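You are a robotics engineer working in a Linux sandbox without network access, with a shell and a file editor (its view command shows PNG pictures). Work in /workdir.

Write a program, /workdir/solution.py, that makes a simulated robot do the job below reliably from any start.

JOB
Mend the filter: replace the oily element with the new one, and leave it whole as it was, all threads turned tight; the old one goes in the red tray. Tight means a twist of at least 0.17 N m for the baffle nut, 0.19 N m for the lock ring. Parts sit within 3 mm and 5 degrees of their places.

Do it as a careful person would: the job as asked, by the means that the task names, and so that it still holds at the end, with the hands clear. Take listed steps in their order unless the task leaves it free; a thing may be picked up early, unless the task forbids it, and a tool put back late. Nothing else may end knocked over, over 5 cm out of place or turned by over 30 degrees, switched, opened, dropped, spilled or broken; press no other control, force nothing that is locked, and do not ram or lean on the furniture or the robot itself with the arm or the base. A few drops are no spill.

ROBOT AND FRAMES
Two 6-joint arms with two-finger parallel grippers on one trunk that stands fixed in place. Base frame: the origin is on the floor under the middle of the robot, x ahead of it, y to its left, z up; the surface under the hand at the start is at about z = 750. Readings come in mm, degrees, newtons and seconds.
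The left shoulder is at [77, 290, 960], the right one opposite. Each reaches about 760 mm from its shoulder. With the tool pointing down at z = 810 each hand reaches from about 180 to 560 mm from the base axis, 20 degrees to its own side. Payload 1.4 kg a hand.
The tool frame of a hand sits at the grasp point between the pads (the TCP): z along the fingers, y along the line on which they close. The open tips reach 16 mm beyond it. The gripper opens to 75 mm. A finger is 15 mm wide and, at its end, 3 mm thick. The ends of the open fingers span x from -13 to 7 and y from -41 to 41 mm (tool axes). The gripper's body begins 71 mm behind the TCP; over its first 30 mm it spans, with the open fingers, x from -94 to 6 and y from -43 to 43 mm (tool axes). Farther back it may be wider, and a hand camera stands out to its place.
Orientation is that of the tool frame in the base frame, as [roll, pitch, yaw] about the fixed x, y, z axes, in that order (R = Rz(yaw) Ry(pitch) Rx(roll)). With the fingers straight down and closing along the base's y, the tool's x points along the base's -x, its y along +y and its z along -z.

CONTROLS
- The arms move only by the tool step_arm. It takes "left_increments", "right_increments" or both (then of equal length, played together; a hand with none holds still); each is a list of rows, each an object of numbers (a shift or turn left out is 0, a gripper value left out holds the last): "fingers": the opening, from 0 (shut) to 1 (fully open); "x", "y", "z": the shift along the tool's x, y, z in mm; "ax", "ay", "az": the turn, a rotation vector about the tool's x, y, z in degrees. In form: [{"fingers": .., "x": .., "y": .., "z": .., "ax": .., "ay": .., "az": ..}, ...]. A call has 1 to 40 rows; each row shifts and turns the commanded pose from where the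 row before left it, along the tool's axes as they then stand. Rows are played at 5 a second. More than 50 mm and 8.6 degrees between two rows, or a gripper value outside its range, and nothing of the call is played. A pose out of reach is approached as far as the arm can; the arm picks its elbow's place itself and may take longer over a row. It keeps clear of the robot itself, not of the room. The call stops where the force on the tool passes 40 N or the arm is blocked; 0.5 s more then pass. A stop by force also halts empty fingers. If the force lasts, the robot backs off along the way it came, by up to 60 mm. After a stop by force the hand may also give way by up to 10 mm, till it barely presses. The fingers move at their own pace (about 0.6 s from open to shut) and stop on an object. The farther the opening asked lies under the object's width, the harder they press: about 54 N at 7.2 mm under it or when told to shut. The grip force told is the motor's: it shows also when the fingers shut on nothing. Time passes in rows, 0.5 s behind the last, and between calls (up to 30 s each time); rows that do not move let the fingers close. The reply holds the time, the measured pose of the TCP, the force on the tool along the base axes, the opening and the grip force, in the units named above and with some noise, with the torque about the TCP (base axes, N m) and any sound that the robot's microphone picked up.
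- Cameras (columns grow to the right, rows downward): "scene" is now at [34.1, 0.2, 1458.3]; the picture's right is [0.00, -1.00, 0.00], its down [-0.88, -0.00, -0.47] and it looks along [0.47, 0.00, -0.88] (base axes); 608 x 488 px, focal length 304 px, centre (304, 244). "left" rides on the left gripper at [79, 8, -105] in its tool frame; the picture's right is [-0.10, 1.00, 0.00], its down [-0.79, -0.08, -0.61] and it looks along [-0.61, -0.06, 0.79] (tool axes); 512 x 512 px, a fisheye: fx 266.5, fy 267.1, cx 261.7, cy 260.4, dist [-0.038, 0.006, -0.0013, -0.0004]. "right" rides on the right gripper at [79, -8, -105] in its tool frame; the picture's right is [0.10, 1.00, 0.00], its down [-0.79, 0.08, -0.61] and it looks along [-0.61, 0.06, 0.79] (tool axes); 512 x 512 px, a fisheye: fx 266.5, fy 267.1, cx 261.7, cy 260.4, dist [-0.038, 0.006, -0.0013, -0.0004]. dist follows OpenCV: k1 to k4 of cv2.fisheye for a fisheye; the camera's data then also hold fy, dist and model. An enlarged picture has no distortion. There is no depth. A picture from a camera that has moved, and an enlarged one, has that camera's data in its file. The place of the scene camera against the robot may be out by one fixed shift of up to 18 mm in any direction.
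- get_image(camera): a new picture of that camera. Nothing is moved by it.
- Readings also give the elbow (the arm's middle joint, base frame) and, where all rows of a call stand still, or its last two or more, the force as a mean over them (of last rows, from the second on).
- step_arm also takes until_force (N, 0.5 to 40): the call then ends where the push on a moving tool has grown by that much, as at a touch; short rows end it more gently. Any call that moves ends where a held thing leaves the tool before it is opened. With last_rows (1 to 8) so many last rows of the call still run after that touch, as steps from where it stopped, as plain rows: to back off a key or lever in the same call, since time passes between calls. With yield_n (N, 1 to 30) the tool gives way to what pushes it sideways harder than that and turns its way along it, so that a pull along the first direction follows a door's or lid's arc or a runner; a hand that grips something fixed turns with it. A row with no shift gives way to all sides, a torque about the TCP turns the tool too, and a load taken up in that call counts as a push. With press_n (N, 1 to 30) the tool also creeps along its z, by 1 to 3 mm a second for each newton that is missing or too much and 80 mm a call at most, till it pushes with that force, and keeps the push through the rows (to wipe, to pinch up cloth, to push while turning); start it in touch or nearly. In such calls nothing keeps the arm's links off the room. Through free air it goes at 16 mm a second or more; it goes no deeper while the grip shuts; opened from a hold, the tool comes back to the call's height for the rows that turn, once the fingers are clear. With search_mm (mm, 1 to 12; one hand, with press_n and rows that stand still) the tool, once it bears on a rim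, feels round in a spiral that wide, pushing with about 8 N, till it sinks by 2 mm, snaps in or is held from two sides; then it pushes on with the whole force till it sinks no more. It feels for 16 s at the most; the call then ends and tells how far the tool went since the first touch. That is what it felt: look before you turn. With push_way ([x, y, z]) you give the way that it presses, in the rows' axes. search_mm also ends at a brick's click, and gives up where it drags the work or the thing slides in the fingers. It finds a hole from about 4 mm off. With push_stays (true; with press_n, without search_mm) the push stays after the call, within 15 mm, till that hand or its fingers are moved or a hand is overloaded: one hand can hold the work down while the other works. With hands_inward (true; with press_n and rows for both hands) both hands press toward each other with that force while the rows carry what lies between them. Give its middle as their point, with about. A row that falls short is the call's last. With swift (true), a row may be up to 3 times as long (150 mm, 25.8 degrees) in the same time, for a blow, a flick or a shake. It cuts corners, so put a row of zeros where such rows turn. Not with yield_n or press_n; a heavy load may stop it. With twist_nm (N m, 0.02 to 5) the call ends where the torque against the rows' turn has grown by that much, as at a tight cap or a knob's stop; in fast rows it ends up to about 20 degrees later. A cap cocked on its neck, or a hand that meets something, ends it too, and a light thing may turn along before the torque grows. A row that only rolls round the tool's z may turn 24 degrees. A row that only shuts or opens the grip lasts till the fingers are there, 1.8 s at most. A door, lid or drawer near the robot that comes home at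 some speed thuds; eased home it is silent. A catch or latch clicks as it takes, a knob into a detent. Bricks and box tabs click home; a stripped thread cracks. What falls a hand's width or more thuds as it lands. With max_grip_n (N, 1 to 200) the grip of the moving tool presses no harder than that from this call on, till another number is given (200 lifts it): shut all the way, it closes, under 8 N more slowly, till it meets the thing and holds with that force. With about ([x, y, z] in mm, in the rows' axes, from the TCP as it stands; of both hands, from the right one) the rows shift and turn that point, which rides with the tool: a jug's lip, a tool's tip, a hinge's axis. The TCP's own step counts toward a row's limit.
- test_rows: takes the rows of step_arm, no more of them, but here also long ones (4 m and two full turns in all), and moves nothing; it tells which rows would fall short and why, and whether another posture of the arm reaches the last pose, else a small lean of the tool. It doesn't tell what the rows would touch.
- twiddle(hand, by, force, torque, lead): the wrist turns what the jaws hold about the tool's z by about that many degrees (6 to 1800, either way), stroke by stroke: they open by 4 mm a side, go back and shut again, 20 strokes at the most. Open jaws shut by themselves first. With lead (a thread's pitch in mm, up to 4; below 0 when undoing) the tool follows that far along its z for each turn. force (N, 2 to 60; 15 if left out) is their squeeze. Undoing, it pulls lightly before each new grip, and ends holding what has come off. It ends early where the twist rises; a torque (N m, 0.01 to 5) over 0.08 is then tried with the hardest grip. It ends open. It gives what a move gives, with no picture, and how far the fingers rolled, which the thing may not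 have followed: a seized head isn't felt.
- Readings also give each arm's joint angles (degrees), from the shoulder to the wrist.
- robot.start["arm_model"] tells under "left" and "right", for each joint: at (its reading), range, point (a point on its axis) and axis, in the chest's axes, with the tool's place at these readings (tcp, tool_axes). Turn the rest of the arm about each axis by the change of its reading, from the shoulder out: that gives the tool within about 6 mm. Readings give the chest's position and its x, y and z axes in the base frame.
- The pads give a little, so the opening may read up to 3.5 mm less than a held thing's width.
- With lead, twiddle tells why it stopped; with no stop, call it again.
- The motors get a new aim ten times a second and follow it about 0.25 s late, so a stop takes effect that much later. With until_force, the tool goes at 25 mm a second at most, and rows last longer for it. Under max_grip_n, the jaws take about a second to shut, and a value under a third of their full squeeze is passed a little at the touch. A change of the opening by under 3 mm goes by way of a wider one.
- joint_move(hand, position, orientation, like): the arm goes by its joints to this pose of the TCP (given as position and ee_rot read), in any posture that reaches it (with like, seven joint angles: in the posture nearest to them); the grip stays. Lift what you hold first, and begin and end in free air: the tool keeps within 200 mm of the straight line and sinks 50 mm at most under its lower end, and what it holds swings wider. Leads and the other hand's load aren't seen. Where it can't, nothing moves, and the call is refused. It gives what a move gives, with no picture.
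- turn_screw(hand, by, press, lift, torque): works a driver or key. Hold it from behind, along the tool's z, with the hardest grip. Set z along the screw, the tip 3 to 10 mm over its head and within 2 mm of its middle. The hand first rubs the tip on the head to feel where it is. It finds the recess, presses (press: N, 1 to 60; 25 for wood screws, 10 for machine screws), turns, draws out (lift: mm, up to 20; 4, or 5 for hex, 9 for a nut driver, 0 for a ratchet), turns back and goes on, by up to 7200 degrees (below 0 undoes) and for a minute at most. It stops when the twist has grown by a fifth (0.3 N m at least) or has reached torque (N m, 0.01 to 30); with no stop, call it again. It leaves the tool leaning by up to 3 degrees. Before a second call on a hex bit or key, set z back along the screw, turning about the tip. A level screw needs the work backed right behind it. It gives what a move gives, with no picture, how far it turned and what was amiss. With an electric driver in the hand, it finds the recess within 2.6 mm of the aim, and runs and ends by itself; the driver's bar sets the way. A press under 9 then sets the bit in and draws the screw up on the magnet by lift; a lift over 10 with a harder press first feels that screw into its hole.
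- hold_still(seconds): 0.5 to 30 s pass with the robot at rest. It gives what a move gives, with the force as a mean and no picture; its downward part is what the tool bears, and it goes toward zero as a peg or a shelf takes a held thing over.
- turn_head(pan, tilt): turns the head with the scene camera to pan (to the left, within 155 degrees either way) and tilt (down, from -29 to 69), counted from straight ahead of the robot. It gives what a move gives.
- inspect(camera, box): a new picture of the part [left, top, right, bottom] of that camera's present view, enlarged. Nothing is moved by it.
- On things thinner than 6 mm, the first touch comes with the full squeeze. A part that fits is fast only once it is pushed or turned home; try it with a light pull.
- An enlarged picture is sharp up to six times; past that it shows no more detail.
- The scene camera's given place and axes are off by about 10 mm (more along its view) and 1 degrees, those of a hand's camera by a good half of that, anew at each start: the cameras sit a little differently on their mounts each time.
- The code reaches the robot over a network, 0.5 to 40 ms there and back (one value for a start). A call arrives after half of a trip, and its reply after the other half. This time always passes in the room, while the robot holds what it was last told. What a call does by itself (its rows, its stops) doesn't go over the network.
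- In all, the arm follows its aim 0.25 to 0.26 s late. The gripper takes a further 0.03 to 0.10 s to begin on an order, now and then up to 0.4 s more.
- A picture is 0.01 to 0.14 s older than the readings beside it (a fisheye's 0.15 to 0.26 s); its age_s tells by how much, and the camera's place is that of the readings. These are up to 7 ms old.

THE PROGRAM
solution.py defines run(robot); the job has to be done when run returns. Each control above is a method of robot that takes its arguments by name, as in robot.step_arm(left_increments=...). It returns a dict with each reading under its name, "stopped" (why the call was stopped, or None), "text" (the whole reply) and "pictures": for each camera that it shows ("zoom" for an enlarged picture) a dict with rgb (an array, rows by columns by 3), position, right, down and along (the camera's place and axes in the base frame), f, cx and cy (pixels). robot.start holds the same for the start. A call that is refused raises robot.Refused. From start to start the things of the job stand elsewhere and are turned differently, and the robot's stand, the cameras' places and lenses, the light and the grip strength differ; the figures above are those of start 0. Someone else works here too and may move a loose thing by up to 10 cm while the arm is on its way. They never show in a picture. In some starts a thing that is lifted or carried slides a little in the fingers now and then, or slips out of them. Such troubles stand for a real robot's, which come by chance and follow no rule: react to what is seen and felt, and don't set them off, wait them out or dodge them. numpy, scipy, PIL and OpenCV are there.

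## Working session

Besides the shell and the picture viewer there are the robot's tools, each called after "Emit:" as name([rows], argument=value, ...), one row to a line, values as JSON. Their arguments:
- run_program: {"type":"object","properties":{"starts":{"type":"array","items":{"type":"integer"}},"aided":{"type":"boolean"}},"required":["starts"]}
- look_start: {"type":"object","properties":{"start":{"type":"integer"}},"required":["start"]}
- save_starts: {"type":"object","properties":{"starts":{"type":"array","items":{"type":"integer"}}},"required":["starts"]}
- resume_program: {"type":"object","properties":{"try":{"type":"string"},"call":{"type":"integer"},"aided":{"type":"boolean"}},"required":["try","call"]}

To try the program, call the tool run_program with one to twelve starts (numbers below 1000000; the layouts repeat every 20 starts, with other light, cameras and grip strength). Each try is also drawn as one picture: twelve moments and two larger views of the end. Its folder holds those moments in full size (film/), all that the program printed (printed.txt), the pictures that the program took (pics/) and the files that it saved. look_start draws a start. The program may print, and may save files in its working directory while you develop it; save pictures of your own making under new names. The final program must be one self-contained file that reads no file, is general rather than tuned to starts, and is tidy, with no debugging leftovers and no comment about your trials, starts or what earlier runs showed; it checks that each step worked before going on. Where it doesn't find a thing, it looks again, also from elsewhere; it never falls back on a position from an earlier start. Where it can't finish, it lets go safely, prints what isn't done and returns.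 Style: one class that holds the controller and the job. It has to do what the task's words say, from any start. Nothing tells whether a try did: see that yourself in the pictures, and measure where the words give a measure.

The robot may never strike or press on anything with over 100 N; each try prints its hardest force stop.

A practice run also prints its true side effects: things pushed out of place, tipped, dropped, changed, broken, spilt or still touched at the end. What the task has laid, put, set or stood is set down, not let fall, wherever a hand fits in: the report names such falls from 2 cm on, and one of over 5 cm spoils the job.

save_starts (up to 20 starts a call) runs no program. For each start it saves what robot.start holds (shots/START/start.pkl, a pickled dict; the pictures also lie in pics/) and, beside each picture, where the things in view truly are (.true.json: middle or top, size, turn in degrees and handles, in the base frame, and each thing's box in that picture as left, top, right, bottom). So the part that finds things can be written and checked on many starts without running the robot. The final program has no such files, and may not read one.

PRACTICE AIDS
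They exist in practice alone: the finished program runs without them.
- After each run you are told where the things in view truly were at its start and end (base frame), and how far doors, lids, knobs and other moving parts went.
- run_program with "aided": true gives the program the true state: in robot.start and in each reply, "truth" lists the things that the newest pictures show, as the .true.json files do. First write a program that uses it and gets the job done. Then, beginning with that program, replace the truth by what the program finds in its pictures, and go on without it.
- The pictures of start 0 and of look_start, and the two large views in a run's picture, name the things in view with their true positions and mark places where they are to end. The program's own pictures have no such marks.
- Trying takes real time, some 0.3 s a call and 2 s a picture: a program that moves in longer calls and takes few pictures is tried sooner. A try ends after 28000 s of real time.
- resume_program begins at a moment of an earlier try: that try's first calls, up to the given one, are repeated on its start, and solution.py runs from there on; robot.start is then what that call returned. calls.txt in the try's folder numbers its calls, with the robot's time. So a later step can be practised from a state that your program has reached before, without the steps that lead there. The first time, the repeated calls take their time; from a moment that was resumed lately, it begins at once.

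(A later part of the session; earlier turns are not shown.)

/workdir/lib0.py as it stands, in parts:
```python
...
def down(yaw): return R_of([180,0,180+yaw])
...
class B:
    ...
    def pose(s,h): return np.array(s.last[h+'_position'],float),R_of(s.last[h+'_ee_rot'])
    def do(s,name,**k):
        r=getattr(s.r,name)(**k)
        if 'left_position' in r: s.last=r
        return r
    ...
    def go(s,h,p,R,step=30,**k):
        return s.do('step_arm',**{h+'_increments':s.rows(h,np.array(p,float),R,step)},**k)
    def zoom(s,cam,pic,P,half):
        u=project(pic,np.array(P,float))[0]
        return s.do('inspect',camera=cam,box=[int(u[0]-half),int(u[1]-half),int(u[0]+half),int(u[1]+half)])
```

Emit:
run_program(starts=[0], aided=true)

```text
start 0: the program ran to its end; ended at 6 s after 13 calls; force stops 0; side effects: none; picture: runs/002_start0/film.png
truly, at the start (base frame, mm): filter head middle [368.0, 60.0, 812.0], turned -80.0 degrees; new element middle [479.0, 135.0, 772.0], turned 27.0 degrees; baffle middle [368.0, 60.0, 849.0], turned -80.0 degrees; filter bowl middle [368.0, 60.0, 843.0], turned -80.0 degrees; bowl guard middle [368.0, 60.0, 838.0], turned -80.0 degrees; baffle nut middle [368.0, 60.0, 859.0], turned -80.0 degrees; lock ring middle [368.0, 60.0, 813.0], turned -80.0 degrees; red tray top [562.0, -158.0, 763.0], turned -46.0 degrees; filter kit board middle [445.0, 35.0, 757.0], turned -46.0 degrees; scrap tray middle [562.0, -158.0, 771.0], turned -46.0 degrees; air filter leaflet middle [564.0, 326.0, 883.0], turned -45.0 degrees
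truly, at the end (base frame, mm): filter head middle [368.0, 60.0, 812.0], turned -80.0 degrees; new element middle [479.0, 135.0, 772.0], turned 27.0 degrees; baffle middle [368.0, 60.0, 849.0], turned -80.0 degrees; filter bowl middle [368.0, 60.0, 843.0], turned -80.0 degrees; bowl guard middle [368.0, 60.0, 838.0], turned -80.0 degrees; baffle nut middle [368.0, 60.0, 859.0], turned -80.0 degrees; lock ring middle [368.0, 60.0, 813.0], turned -80.0 degrees; oily element middle [368.0, 60.0, 832.0], turned -80.0 degrees; red tray top [562.0, -158.0, 763.0], turned -46.0 degrees; air filter leaflet middle [564.0, 326.0, 883.0], turned -45.0 degrees; scrap tray middle [562.0, -158.0, 771.0], turned -46.0 degrees; batch press air lever middle [294.0, 746.0, 794.0], turned to 0.0 degrees (shut 90.0, open 0.0)
truly, parts that move: batch press air lever turns from 90 (shut) to 0 (open) degrees: 0 at the start, 0 to 0 on the way, 0 at the end
0.1, -0.2, 960.2]
chest axes: [[1.0, 0.0, 0.0], [0.0, 1.0, 0.0], [0.0, 0.0, 1.0]]
head pan, tilt: [0.1, 61.8]
dict_keys(['stopped', 'text', 'clock', 'left_position', 'left_ee_rot', 'left_contact_force', 'left_wrist_torque', 'left_finger_gap', 'left_gripper_force', 'left_joint angles', 'left_elbow', 'right_position', 'right_ee_rot', 'right_contact_force', 'right_wrist_torque', 'right_finger_gap', 'right_gripper_force', 'right_joint angles', 'right_elbow', "left joints allow a turn about the tool's z of", 'chest position', 'chest axes', 'head pan, tilt', 'truth', 'pictures']) dict_keys([])
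clock: 4.7
left_position: [230.0, 399.1, 1028.9]
left_ee_rot: [179.6, 0.1, 180.0]
left_contact_force: [-1.0, -1.9, -2.5]
left_wrist_torque: [0.05, -0.04, 0.03]
left_finger_gap: 74.6
left_gripper_force: 0.0
left_joint angles: [-24.7, -7.2, 0.0, 100.1, 86.8, 90.3, -24.7]
left_elbow: [46.8, 294.9, 1223.0]
right_position: [281.2, -330.3, 1024.9]
right_ee_rot: [-179.5, -0.7, 179.9]
right_contact_force: [0.2, 0.8, -2.0]
right_wrist_torque: [-0.06, 0.0, -0.05]
right_finger_gap: 75.3
right_gripper_force: 0.1
right_joint angles: [-6.2, 0.2, 0.0, 94.3, 86.2, 90.6, -6.2]
right_elbow: [82.4, -303.3, 1222.1]
right joints allow a turn about the tool's z of: [120.0, -100.0]
chest position: [-0.1, -0.2, 960.2]
chest axes: [[1.0, 0.0, 0.0], [0.0, 1.0, 0.0], [0.0, 0.0, 1.0]]
head pan, tilt: [0.1, 61.8]
clock: 6.0
left_position: [230.0, 399.1, 1029.0]
left_ee_rot: [179.6, 0.2, 180.0]
left_contact_force: [-0.8, -1.5, -2.6]
left_wrist_torque: [0.07, -0.01, 0.03]
left_finger_gap: 74.6
left_gripper_force: 0.0
left_joint angles: [-24.7, -7.2, 0.0, 100.1, 86.8, 90.3, -24.7]
left_elbow: [46.8, 294.9, 1223.0]
right_position: [280.7, -331.2, 1025.5]
right_ee_rot: [-179.5, -0.7, 179.9]
right_contact_force: [0.1, 1.2, -1.7]
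right_wrist_torque: [-0.07, -0.05, -0.08]
right_finger_gap: 75.3
right_gripper_force: 0.0
right_joint angles: [-6.4, 0.1, 0.0, 94.3, 86.3, 90.6, -6.3]
right_elbow: [79.4, -301.3, 1221.7]
chest position: [-0.1, -0.2, 960.2]
chest axes: [[1.0, 0.0, 0.0], [0.0, 1.0, 0.0], [0.0, 0.0, 1.0]]
head pan, tilt: [25.1, 48.1] dict_keys([])
taken dict_keys(['stopped', 'text', 'taken', 'truth', 'pictures'])
2.22 times; it has an f, cx and cy of its own {'position': array([  45.3,   42.8, 1480.1]), 'right': array([ 0.4241, -0.9056,  0.    ]), 'down': array([-0.6741, -0.3157, -0.6678]), 'along': array([ 0.6048,  0.2832, -0.7443]), 'f': 673.7, 'cx': 335.1, 'cy': 277.3, 'age_s': 0.111} (488, 608, 3)
```

```bash
cd /workdir; ls -R runs/002_start0; cat runs/002_start0/calls.txt; head -c 3000 runs/002_start0/printed.txt
```

```text
runs/002_start0:
calls.txt
film
film.png
pics
printed.txt
solution.py

runs/002_start0/film:
00_0s.png
01_0s.png
02_6s.png
03_6s.png
04_6s.png
05_6s.png
06_6s.png
07_6s.png
08_6s.png
09_6s.png
10_6s.png
11_6s.png

runs/002_start0/pics:
000_left.json
000_left.png
000_right.json
000_right.png
000_scene.json
000_scene.png
005_scene.json
005_scene.png
006_zoom.json
006_zoom.png
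007_zoom.json
007_zoom.png
008_zoom.json
008_zoom.png
009_zoom.json
009_zoom.png
010_zoom.json
010_zoom.png
011_zoom.json
011_zoom.png
012_zoom.json
012_zoom.png
013_zoom.json
013_zoom.png
014_zoom.json
014_zoom.png
1 2.6 s step_arm
2 4.7 s step_arm
3 6.0 s turn_head
4 6.0 s get_image
5 6.0 s inspect
6 6.0 s inspect
7 6.0 s inspect
8 6.0 s inspect
9 6.0 s inspect
10 6.0 s inspect
11 6.1 s inspect
12 6.1 s inspect
13 6.1 s inspect
[{'name': 'filter head', 'centre': [368.0, 60.0, 812.0], 'size': [160.0, 120.0, 107.0], 'yaw': -80.0, 'tilt': 0, 'foot_top_z': [759.0, 866.0]}, {'name': 'new element', 'centre': [479.0, 135.0, 772.0], 'size': [28.0, 28.0, 26.0], 'yaw': 27.0, 'tilt': 0, 'foot_top_z': [759.0, 785.0]}, {'name': 'baffle', 'centre': [368.0, 60.0, 849.0], 'size': [34.0, 34.0, 8.0], 'yaw': -80.0, 'tilt': 0, 'foot_top_z': [845.0, 853.0]}, {'name': 'filter bowl', 'centre': [368.0, 60.0, 843.0], 'size': [47.0, 47.0, 60.0], 'yaw': -80.0, 'tilt': 0, 'foot_top_z': [813.0, 873.0]}, {'name': 'bowl guard', 'centre': [368.0, 60.0, 838.0], 'size': [52.0, 52.0, 44.0], 'yaw': -80.0, 'tilt': 0, 'foot_top_z': [816.0, 860.0]}, {'name': 'baffle nut', 'centre': [368.0, 60.0, 859.0], 'size': [25.0, 25.0, 12.0], 'yaw': -80.0, 'tilt': 0, 'foot_top_z': [853.0, 865.0]}, {'name': 'lock ring', 'centre': [368.0, 60.0, 813.0], 'size': [60.0, 60.0, 20.0], 'yaw': -80.0, 'tilt': 0, 'foot_top_z': [803.0, 823.0]}, {'name': 'red tray', 'top': [562.0, -158.0, 763.0], 'size': [94.0, 68.0], 'yaw': -46.0}, {'name': 'filter kit board', 'centre': [445.0, 35.0, 757.0], 'size': [660.0, 320.0, 14.0], 'yaw': -46.0, 'tilt': 0, 'foot_top_z': [750.0, 764.0]}, {'name': 'scrap tray', 'centre': [562.0, -158.0, 771.0], 'size': [110.0, 85.0, 25.0], 'yaw': -46.0, 'tilt': 0, 'foot_top_z': [759.0, 784.0]}, {'name': 'air filter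 leaflet', 'centre': [564.0, 326.0, 883.0], 'size': [420.0, 193.0, 265.0], 'yaw': -45.0, 'tilt': 0, 'foot_top_z': [750.0, 1015.0]}]
clock: 2.6
left_position: [229.8, 399.1, 1029.0]
left_ee_rot: [179.1, 0.2, 179.9]
left_contact_force: [-0.7, -1.7, -1.3]
left_wrist_torque: [0.05, -0.03, 0.06]
left_finger_gap: 74.6
left_gripper_force: 0.1
left_joint angles: [-24.3, -7.4, 0.0, 100.3, 86.6, 90.7, -24.4]
left_elbow: [42.7, 291.9, 1221.1]
right_position: [316.1, -110.6, 990.3]
right_ee_rot: [-180.0, 0.5, -179.7]
right_contact_force: [0.6, -0.6, -0.5]
right_wrist_torque: [0.02, 0.0, 0.01]
right_finger_gap: 75.3
right_gripper_force: 0.1
right_joint angles: [32.4, 18.0, 0.0, 81.2, 80.3, 90.3, 32.1]
right_elbow: [146.0, -246.2, 1210.4]
left joints allow a turn about the tool's z of: [40.0, -100.0]
chest position: [-0.1, -0.2, 960.2]
chest axes: [[1.0, 0.0, 0.0], [0.0, 1.0, 0.0], [0.0, 0.0, 1.0]]
head pan, tilt: [0.1, 61.8]
dict_keys(['stopped', 'text', 'clock', 'left_position', 'left_ee_rot', 'left_contact_force', 'left_wrist_torque', 'left_finger_gap', 'left_gripper_force', 'left_joint angles', 'left_elbow', 'right_position', 'right_ee_rot', 'right_contact_force', 'right_wrist_torque', 'right_finger_gap', 'right_gripper_force', 'right_joint angles', 'right_elbow', "left joints allow a turn about the tool's z of", 'chest position', 'chest axes', 'head pan, tilt', 'truth', 'pictures']) dict_keys([])
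clock: 4.7
left_position: [230.0, 399.1, 1028.9]
left_ee_rot: [179.6, 0.1, 180.0]
left_contact_force: [-1.0, -1.9, -2.5]
left_wrist_torque: [0.05, -0.04, 0.03]
left_finger_gap: 74.6
left_gripper_force: 0.0
left_joint 
```

View /workdir/runs/002_start0/film.png

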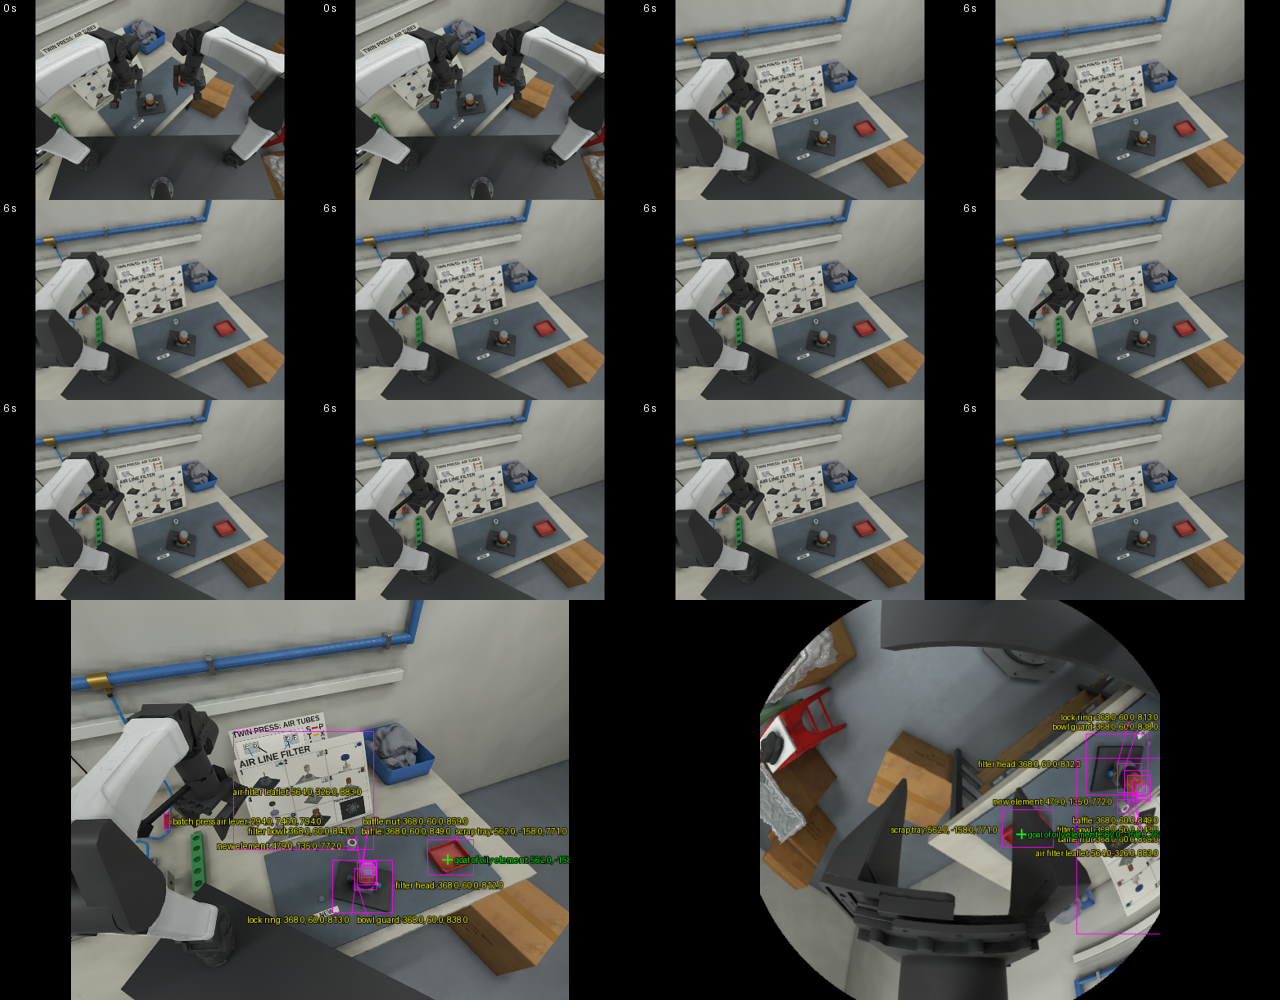

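```bash
cd /workdir; cat > mont.py <<'EOF'
import sys,numpy as np
from PIL import Image,ImageDraw
def mont(files,out,cols=3,size=None):
    ims=[Image.open(f).convert('RGB') for f in files]
    if size: ims=[i.resize((size,int(size*i.height/i.width)),Image.LANCZOS) for i in ims]
    w=max(i.width for i in ims);h=max(i.height for i in ims);rows=(len(ims)+cols-1)//cols
    M=Image.new('RGB',(w*min(cols,len(ims)),h*rows))
    for k,i in enumerate(ims):
        ImageDraw.Draw(i).text((3,3),files[k].split('/')[-1],fill=(255,255,0))
        M.paste(i,(w*(k%cols),h*(k//cols)))
    M.save(out)
if __name__=='__main__':
    mont(sys.argv[4:],sys.argv[1],int(sys.argv[2]),int(sys.argv[3]) or None)
EOF
python3 mont.py v/a.png 3 0 runs/002_start0/pics/0{06,07,08,09,10,11,12,13,14}_zoom.png
```

```text
(no output)
```

View /workdir/v/a.png

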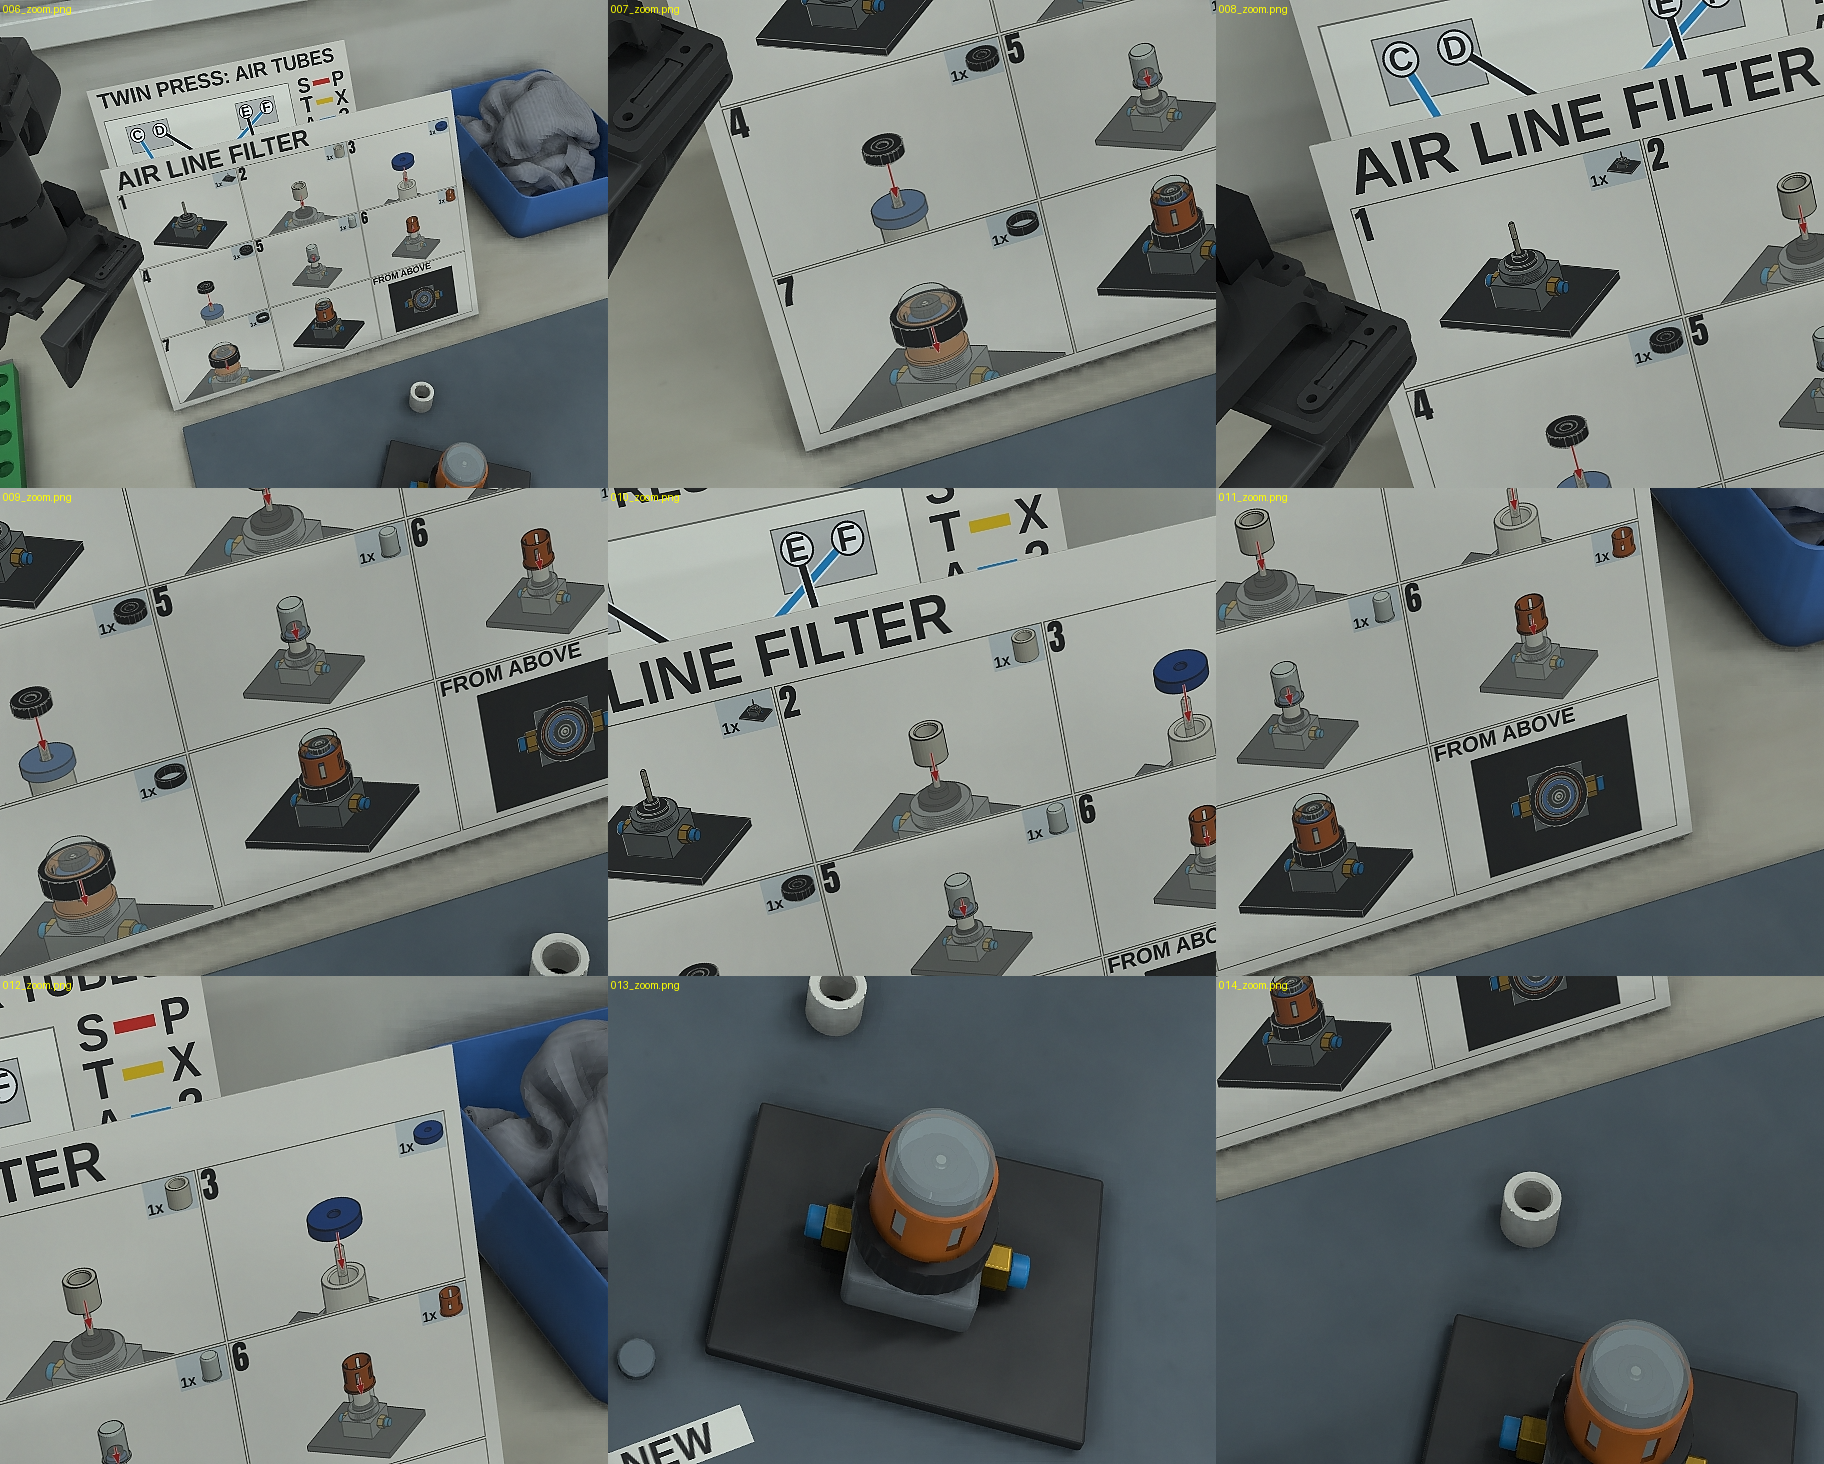

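```bash
cd /workdir; cat lib0.py > solution.py; cat >> solution.py <<'EOF'
def run(robot):
    b=B(robot)
    F=np.array([368,60,0.])
    r=b.go('right',[280,-250,1000],down(0))
    r=b.go('left',F+[0,0,930],down(-30));print(r['text'])
    def shots(h,Ps):
        pic=b.do('get_image',camera=h)['pictures'][h]
        for P,half in Ps:
            r=b.zoom(h,pic,P,half);print(r['text'],{k:v for k,v in r['pictures']['zoom'].items() if k!='rgb'},r['pictures']['zoom']['rgb'].shape)
    shots('left',[(F+[0,0,830],150),(F+[0,0,830],60),(b.pose('left')[0],110)])
    # side view with the right hand
    R=down(60)@Rot.from_euler('y',28,degrees=True).as_matrix()
    cam=F+[0,0,830]-170*(R@np.array([-.61,.06,.79]))
    p=cam-R@np.array([79,-8,-105.])
    print('side',p,R[:,2],cam)
    r=b.go('left',[300,200,1000],down(-30))
    r=b.go('right',p+[0,0,80],R);print(r['text'])
    shots('right',[(F+[0,0,830],110)])
    pic=b.do('get_image',camera='scene')['pictures']['scene']
    b.zoom('scene',pic,b.pose('left')[0]+[0,0,60],70)
    b.zoom('scene',pic,b.pose('right')[0]+[0,0,60],70)
EOF
```

```text
(no output)
```

Emit:
run_program(starts=[0], aided=true)

```text
start 0: the program ran to its end; ended at 6 s after 13 calls; force stops 0; side effects: none; picture: runs/003_start0/film.png
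truly, at the start (base frame, mm): filter head middle [368.0, 60.0, 812.0], turned -80.0 degrees; new element middle [479.0, 135.0, 772.0], turned 27.0 degrees; baffle middle [368.0, 60.0, 849.0], turned -80.0 degrees; filter bowl middle [368.0, 60.0, 843.0], turned -80.0 degrees; bowl guard middle [368.0, 60.0, 838.0], turned -80.0 degrees; baffle nut middle [368.0, 60.0, 859.0], turned -80.0 degrees; lock ring middle [368.0, 60.0, 813.0], turned -80.0 degrees; red tray top [562.0, -158.0, 763.0], turned -46.0 degrees; filter kit board middle [445.0, 35.0, 757.0], turned -46.0 degrees; scrap tray middle [562.0, -158.0, 771.0], turned -46.0 degrees; air filter leaflet middle [564.0, 326.0, 883.0], turned -45.0 degrees
truly, at the end (base frame, mm): filter head middle [368.0, 60.0, 812.0], turned -80.0 degrees; new element middle [479.0, 135.0, 772.0], turned 27.0 degrees; baffle middle [368.0, 60.0, 849.0], turned -80.0 degrees; filter bowl middle [368.0, 60.0, 843.0], turned -80.0 degrees; bowl guard middle [368.0, 60.0, 838.0], turned -80.0 degrees; baffle nut middle [368.0, 60.0, 859.0], turned -80.0 degrees; lock ring middle [368.0, 60.0, 813.0], turned -80.0 degrees; red tray top [562.0, -158.0, 763.0], turned -46.0 degrees; filter kit board middle [445.0, 35.0, 757.0], turned -46.0 degrees; air filter leaflet middle [564.0, 326.0, 883.0], turned -45.0 degrees; scrap tray middle [562.0, -158.0, 771.0], turned -46.0 degrees
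11.1, 0.1, 0.0, 100.0, 79.6, 90.4, 11.1]
right_elbow: [80.3, -295.0, 1221.4]
left joints allow a turn about the tool's z of: [130.0, -110.0]
chest position: [-0.1, -0.2, 960.2]
chest axes: [[1.0, 0.0, 0.0], [0.0, 1.0, 0.0], [0.0, 0.0, 1.0]]
head pan, tilt: [0.1, 61.8]
0.99 times; it has an f, cx and cy of its own {'position': array([ 301.2,  108.6, 1037.4]), 'right': array([0.5748, 0.8183, 0.0039]), 'down': array([ 0.6459, -0.4565,  0.6119]), 'along': array([ 0.5025, -0.3492, -0.7909]), 'f': 263.7, 'cx': 262.7, 'cy': 404.3, 'age_s': 0.17} (512, 512, 3)
3.72 times; it has an f, cx and cy of its own {'position': array([ 301.2,  108.6, 1037.4]), 'right': array([0.5748, 0.8183, 0.0039]), 'down': array([ 0.6458, -0.4565,  0.6119]), 'along': array([ 0.5025, -0.3493, -0.7909]), 'f': 991.5, 'cx': 267.6, 'cy': 565.5, 'age_s': 0.18} (512, 512, 3)
2.01 times; it has an f, cx and cy of its own {'position': array([ 301.2,  108.6, 1037.4]), 'right': array([0.5748, 0.8183, 0.0039]), 'down': array([ 0.6458, -0.4565,  0.612 ]), 'along': array([ 0.5025, -0.3493, -0.7909]), 'f': 535.6, 'cx': 255.0, 'cy': 270.2, 'age_s': 0.19} (512, 512, 3)
side [365.87861151  51.92564736 867.46631207] [-0.23473578 -0.4065743  -0.88294759] [362.57764187  30.20820022 997.26406278]
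clock: 6.2
left_position: [308.1, 193.7, 995.4]
left_ee_rot: [179.8, 0.0, 149.5]
left_contact_force: [4.3, -2.6, 1.1]
left_wrist_torque: [-0.02, -0.03, 0.01]
left_finger_gap: 74.6
left_gripper_force: 0.1
left_joint angles: [24.4, 9.1, 0.0, 91.3, 79.6, 90.2, -6.1]
left_elbow: [116.2, 274.3, 1217.9]
right_position: [304.5, -148.5, 983.8]
right_ee_rot: [-177.2, -8.7, -160.7]
right_contact_force: [-4.2, -3.1, -2.8]
right_wrist_torque: [0.07, -0.05, -0.05]
right_finger_gap: 75.3
right_gripper_force: 0.0
right_joint angles: [30.6, 21.3, 0.0, 80.6, 87.2, 91.0, 11.2]
right_elbow: [161.5, -241.9, 1204.2]
right hand out of reach, approached as far as the arm can: row 4 (row 4: joint 4 at its end (1 is at the shoulder); short by 8.0 mm and 2.0 degrees)
right joints allow a turn about the tool's z of: [110.0, -130.0]
chest position: [-0.1, -0.2, 960.2]
chest axes: [[1.0, 0.0, 0.0], [0.0, 1.0, 0.0], [0.0, 0.0, 1.0]]
head pan, tilt: [0.1, 61.8]
1.26 times; it has an f, cx and cy of its own {'position': array([ 246. , -172.8, 1098.7]), 'right': array([-0.4243,  0.9049, -0.0337]), 'down': array([0.7864, 0.3867, 0.4817]), 'along': array([ 0.4489,  0.1779, -0.8757]), 'f': 335.6, 'cx': -15.8, 'cy': 150.4, 'age_s': 0.215} (512, 512, 3)
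```

```bash
cd /workdir; ls runs/003_start0/pics/*.png | tail -9; python3 mont.py v/a.png 3 0 $(ls runs/003_start0/pics/*.png | tail -9)
```

```text
runs/003_start0/pics/003_left.png
runs/003_start0/pics/004_zoom.png
runs/003_start0/pics/005_zoom.png
runs/003_start0/pics/006_zoom.png
runs/003_start0/pics/010_right.png
runs/003_start0/pics/011_zoom.png
runs/003_start0/pics/012_scene.png
runs/003_start0/pics/013_zoom.png
runs/003_start0/pics/014_zoom.png
```

View /workdir/v/a.png

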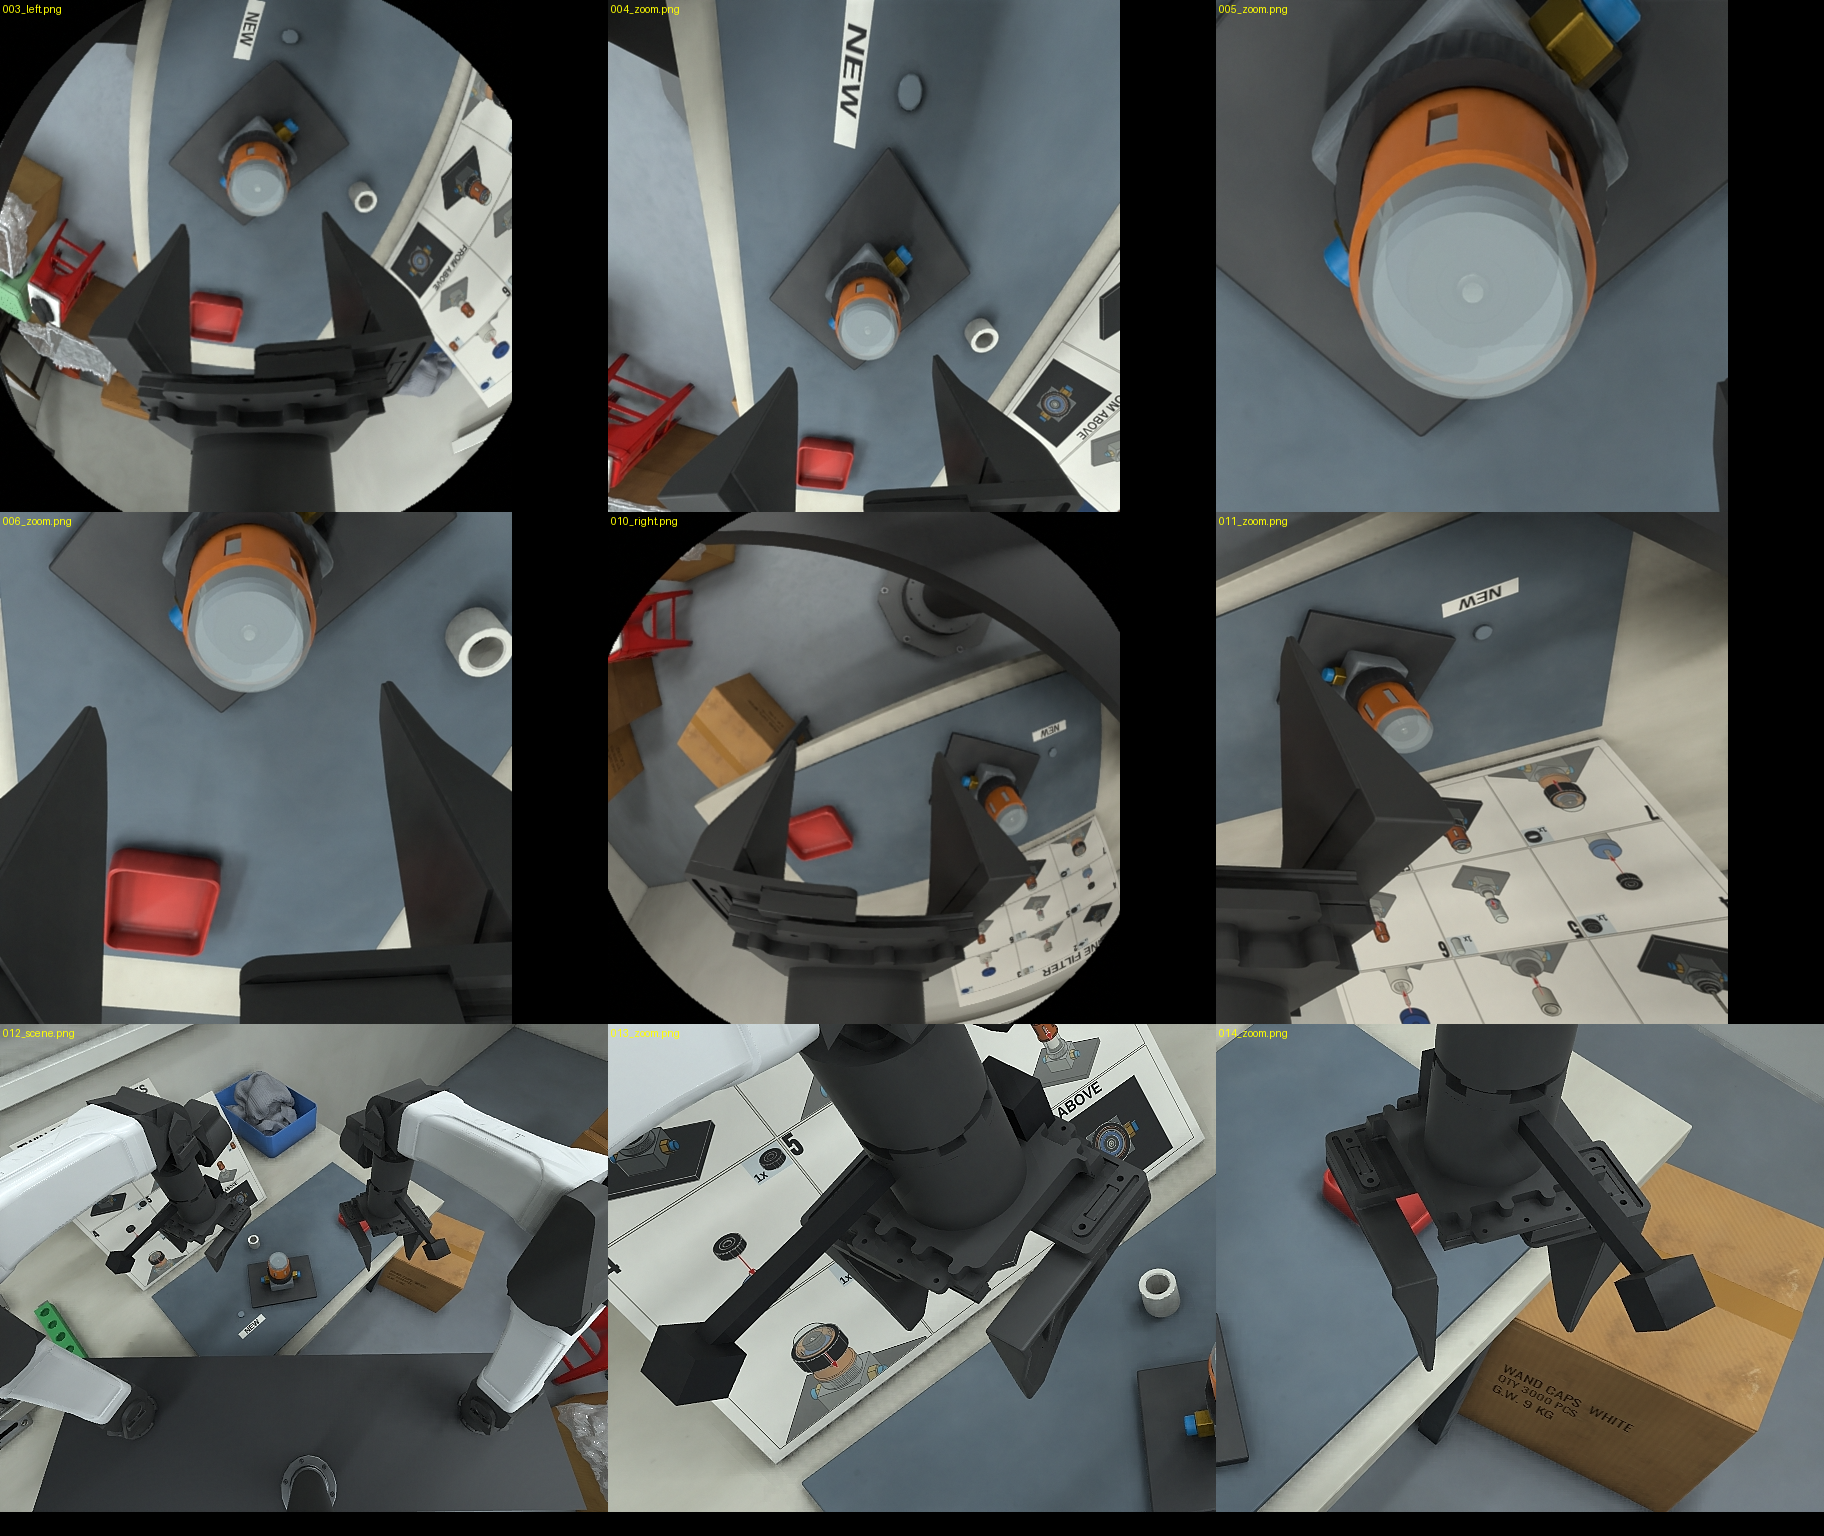

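```bash
cd /workdir; df -h . | tail -1; cat >> lib0.py <<'EOF'
class Log:
    def __init__(s,robot):
        s._r=robot;s.start=robot.start;s.Refused=robot.Refused;s.log=[('start',{},robot.start,'')];s.tag=''
    def __getattr__(s,n):
        f=getattr(s._r,n)
        def g(**k):
            r=f(**k)
            q=dict(r);q['pictures']={c:dict(p,rgb=cv2.imencode('.png',p['rgb'])[1]) for c,p in r.get('pictures',{}).items()}
            s.log.append((n,k,q,s.tag));return r
        return g
    def save(s): pickle.dump(s.log,open('log.pkl','wb'))
def load(d):
    L=pickle.load(open(d+'/log.pkl','rb'))
    for n,k,r,t in L:
        for p in r.get('pictures',{}).values():
            if p['rgb'].ndim<3: p['rgb']=cv2.imdecode(p['rgb'],1)
    return L
def truth(r,name):
    for t in r.get('truth',[]):
        if t['name']==name: return t
def window(b,cam,P,f):
    "enlarged view with about focal length f centred on P"
    h=cam;p0,R0=b.pose(h);s=1 if h=='left' else -1
    right=np.array([-.10*s,.995,0]);al=np.array([-.61,-.06*s,.79]);dn=np.cross(al,right)
    pic=dict(position=p0+R0@np.array([79,8*s,-105.]),right=R0@right,down=R0@dn,along=R0@al,**{k:b.r.start['pictures'][h][k] for k in('f','fy','cx','cy','dist','model')})
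    return b.zoom(cam,pic,P,256*pic['f']/f*.92)
EOF
cat lib0.py > solution.py; cat >> solution.py <<'EOF'
def run(robot):
    robot=Log(robot)
    try: job(robot)
    finally: robot.save()
def job(robot):
    b=B(robot)
    F=np.array(truth(robot.start,'filter head')['centre'])*[1,1,0]
    r=b.go('right',[280,-330,1000],down(0))
    az=np.degrees(np.arctan2(F[1]-300,F[0]-60))
    def shot(tag,f=480):
        robot.tag=tag
        b.do('hold_still',seconds=0.5)
        window(b,'left',F+[0,0,785],f)
    for yaw in (0,30,60,90,60,30,0,-30,-60,-90,-60,0):
        b.go('left',F+[0,0,905],down(az+yaw));shot('yaw%d'%yaw)
    for d in ([0,0,50],[-50,0,50],[0,50,50],[0,-50,50],[30,0,0],[0,0,0]):
        b.go('left',F+[0,0,905]+d,down(az));shot('pos')
    for ax,a in (('x',8),('x',-8),('y',-15),('y',0)):
        b.go('left',F+[0,0,905],down(az)@Rot.from_euler(ax,a,degrees=True).as_matrix());shot('tilt')
    for k in 'xyz':
        for s in [1]*4+[-1]*8+[1]*4:
            b.do('step_arm',left_increments=[{k:0.75*s}]);shot('step'+k)
    robot.tag='fingers'
    b.go('left',F+[-60,80,905],down(az))
    for g in (1,.8,.6,.4,.2,0):
        b.do('step_arm',left_increments=[{'fingers':g}]);window(b,'left',b.pose('left')[0],640)
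EOF
```

```text
/dev/vda        252G  1.5G   80G   2% /
```

Emit:
run_program(starts=[0,4], aided=true)

```text
start 0: the program ran to its end; ended at 142 s after 224 calls; force stops 0; side effects: none; picture: runs/004_start0/film.png
truly, at the start (base frame, mm): filter head middle [368.0, 60.0, 812.0], turned -80.0 degrees; new element middle [479.0, 135.0, 772.0], turned 27.0 degrees; baffle middle [368.0, 60.0, 849.0], turned -80.0 degrees; filter bowl middle [368.0, 60.0, 843.0], turned -80.0 degrees; bowl guard middle [368.0, 60.0, 838.0], turned -80.0 degrees; baffle nut middle [368.0, 60.0, 859.0], turned -80.0 degrees; lock ring middle [368.0, 60.0, 813.0], turned -80.0 degrees; red tray top [562.0, -158.0, 763.0], turned -46.0 degrees; filter kit board middle [445.0, 35.0, 757.0], turned -46.0 degrees; scrap tray middle [562.0, -158.0, 771.0], turned -46.0 degrees; air filter leaflet middle [564.0, 326.0, 883.0], turned -45.0 degrees
truly, at the end (base frame, mm): filter head middle [368.0, 60.0, 812.0], turned -80.0 degrees; new element middle [479.0, 135.0, 772.0], turned 27.0 degrees; baffle middle [368.0, 60.0, 849.0], turned -80.0 degrees; filter bowl middle [368.0, 60.0, 843.0], turned -80.0 degrees; bowl guard middle [368.0, 60.0, 838.0], turned -80.0 degrees; baffle nut middle [368.0, 60.0, 859.0], turned -80.0 degrees; lock ring middle [368.0, 60.0, 813.0], turned -80.0 degrees; red tray top [562.0, -158.0, 763.0], turned -46.0 degrees; filter kit board middle [445.0, 35.0, 757.0], turned -46.0 degrees; air filter leaflet middle [564.0, 326.0, 883.0], turned -45.0 degrees; scrap tray middle [562.0, -158.0, 771.0], turned -46.0 degrees

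start 4: the program ran to its end; ended at 142 s after 224 calls; force stops 0; side effects: none; picture: runs/004_start4/film.png
truly, at the start (base frame, mm): filter head middle [440.0, 68.0, 812.0], turned -52.0 degrees; new element middle [434.0, 261.0, 772.0], turned -135.0 degrees; baffle middle [440.0, 68.0, 849.0], turned -52.0 degrees; filter bowl middle [440.0, 68.0, 843.0], turned -52.0 degrees; bowl guard middle [440.0, 68.0, 838.0], turned -52.0 degrees; baffle nut middle [440.0, 68.0, 859.0], turned -52.0 degrees; lock ring middle [440.0, 68.0, 813.0], turned -52.0 degrees; red tray top [587.0, -91.0, 763.0], turned -44.0 degrees; filter kit board middle [464.0, 99.0, 757.0], turned -44.0 degrees; air filter leaflet middle [650.0, 339.0, 883.0], turned -45.0 degrees; scrap tray middle [587.0, -91.0, 771.0], turned -44.0 degrees
truly, at the end (base frame, mm): filter head middle [440.0, 68.0, 812.0], turned -52.0 degrees; new element middle [434.0, 261.0, 772.0], turned -135.0 degrees; baffle middle [440.0, 68.0, 849.0], turned -52.0 degrees; filter bowl middle [440.0, 68.0, 843.0], turned -52.0 degrees; bowl guard middle [440.0, 68.0, 838.0], turned -52.0 degrees; baffle nut middle [440.0, 68.0, 859.0], turned -52.0 degrees; lock ring middle [440.0, 68.0, 813.0], turned -52.0 degrees; red tray top [587.0, -91.0, 763.0], turned -44.0 degrees; filter kit board middle [464.0, 99.0, 757.0], turned -44.0 degrees; air filter leaflet middle [650.0, 339.0, 883.0], turned -45.0 degrees; scrap tray middle [587.0, -91.0, 771.0], turned -44.0 degrees
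```

```bash
cd /workdir; python3 -c "
from lib0 import *
for s in (0,4):
  L=load(f'runs/004_start{s}')
  ims=[r['pictures']['zoom']['rgb'] for n,k,r,t in L if n=='inspect']
  sel=[ims[i] for i in (0,2,7,9,-6,-1)]
  Image.fromarray(np.vstack([np.hstack(sel[:3]),np.hstack(sel[3:])])).save(f'v/a{s}.png')
  print([ (n,t) for n,k,r,t in L if 'reach' in r.get('text','')])
"
```

```text
[('step_arm', 'pos')]
[('step_arm', 'yaw0'), ('step_arm', 'pos'), ('step_arm', 'pos'), ('step_arm', 'pos')]
```

View /workdir/v/a4.png

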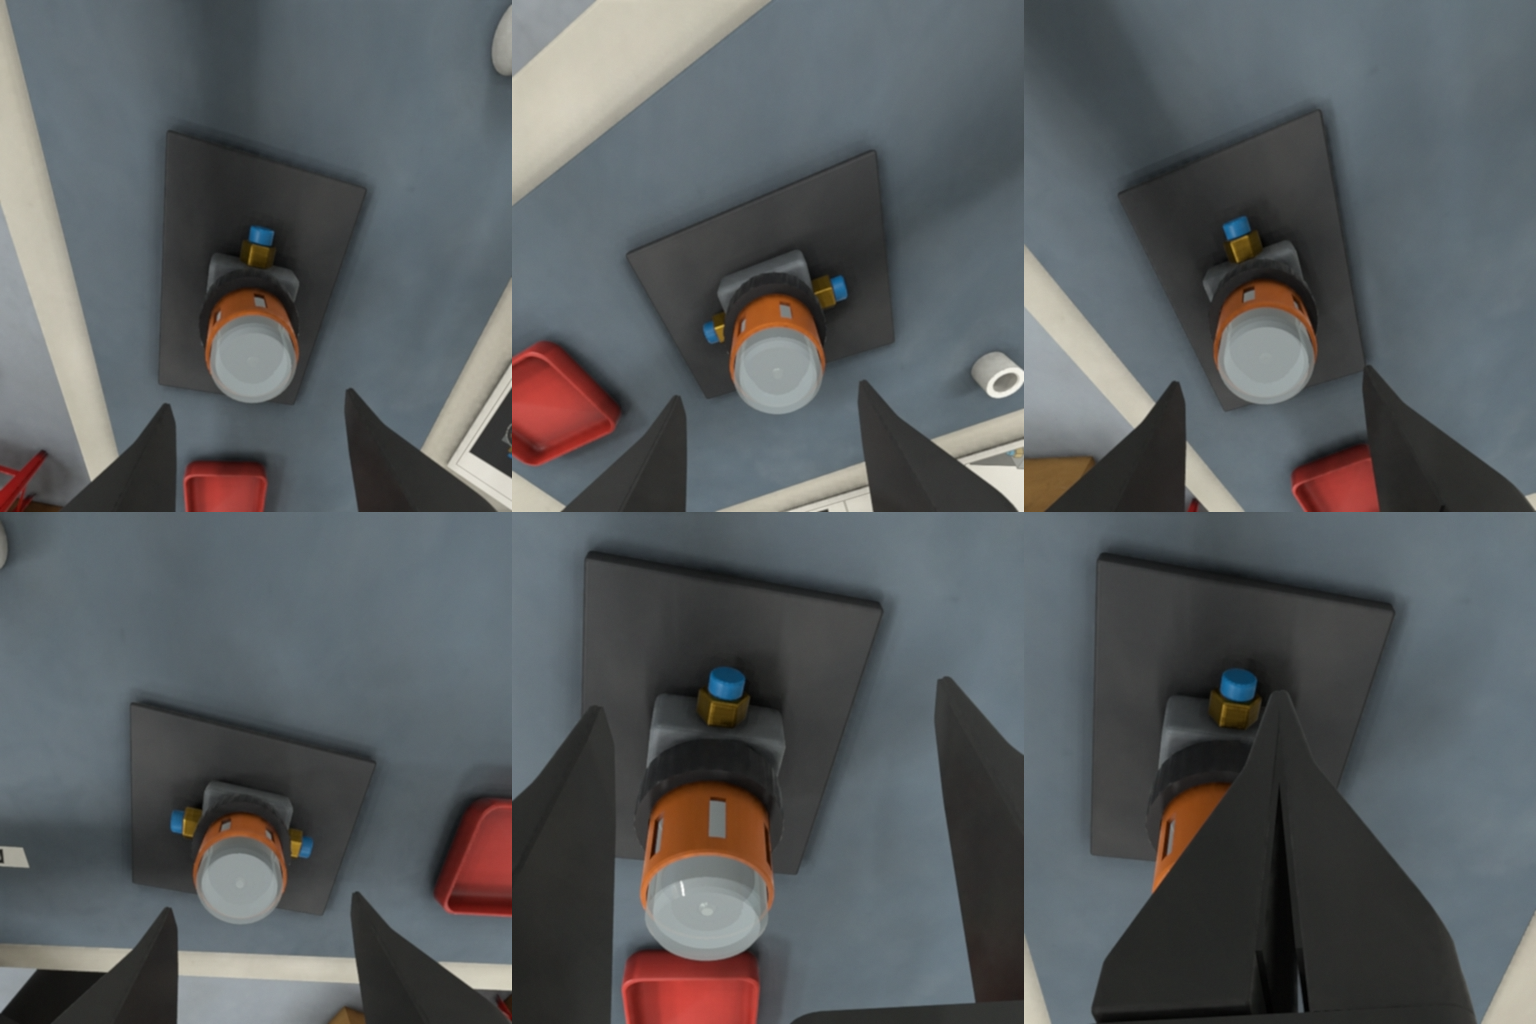

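```bash
cd /workdir; python3 -c "
from lib0 import *
L=load(f'runs/004_start4')
ims=[r['pictures']['zoom']['rgb'] for n,k,r,t in L if n=='inspect']
a=ims[-6][20:130,50:160];b=ims[0][110:220,140:250];c=np.array(Image.open('runs/002_start0/pics/013_zoom.png').convert('RGB'))[330:440,80:190]
d=ims[-6][170:280,50:160];e=ims[-6][130:240,380:490];f=ims[-1][160:270,200:310]
g=lambda x:cv2.resize(np.clip(x*1.7,0,255).astype('uint8'),None,fx=4,fy=4,interpolation=cv2.INTER_CUBIC)
Image.fromarray(np.vstack([np.hstack([g(a),g(b),g(c)]),np.hstack([g(d),g(e),g(f)])])).save('v/a.png')
print(ims[-6][50:75,200]);print(ims[-6][120,62:80])
"
```

```text
[[52 58 61]
 [49 55 58]
 [44 49 53]
 [40 46 49]
 [37 43 46]
 [34 39 42]
 [29 35 38]
 [26 31 34]
 [23 26 29]
 [21 24 26]
 [19 20 21]
 [20 21 21]
 [21 23 22]
 [24 26 25]
 [26 27 27]
 [28 29 29]
 [29 29 29]
 [32 33 32]
 [37 38 37]
 [42 43 42]
 [46 47 47]
 [50 51 52]
 [53 54 54]
 [55 55 56]
 [56 56 56]]
[[ 87  96 102]
 [ 86  94 100]
 [ 85  93  99]
 [ 85  93  98]
 [ 83  90  96]
 [ 84  91  97]
 [ 85  93  98]
 [ 86  93  98]
 [ 78  82  87]
 [ 66  68  71]
 [ 67  68  70]
 [ 75  76  77]
 [ 76  77  76]
 [ 72  73  73]
 [ 72  73  73]
 [ 72  73  73]
 [ 73  74  74]
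 [ 73  74  74]]
```

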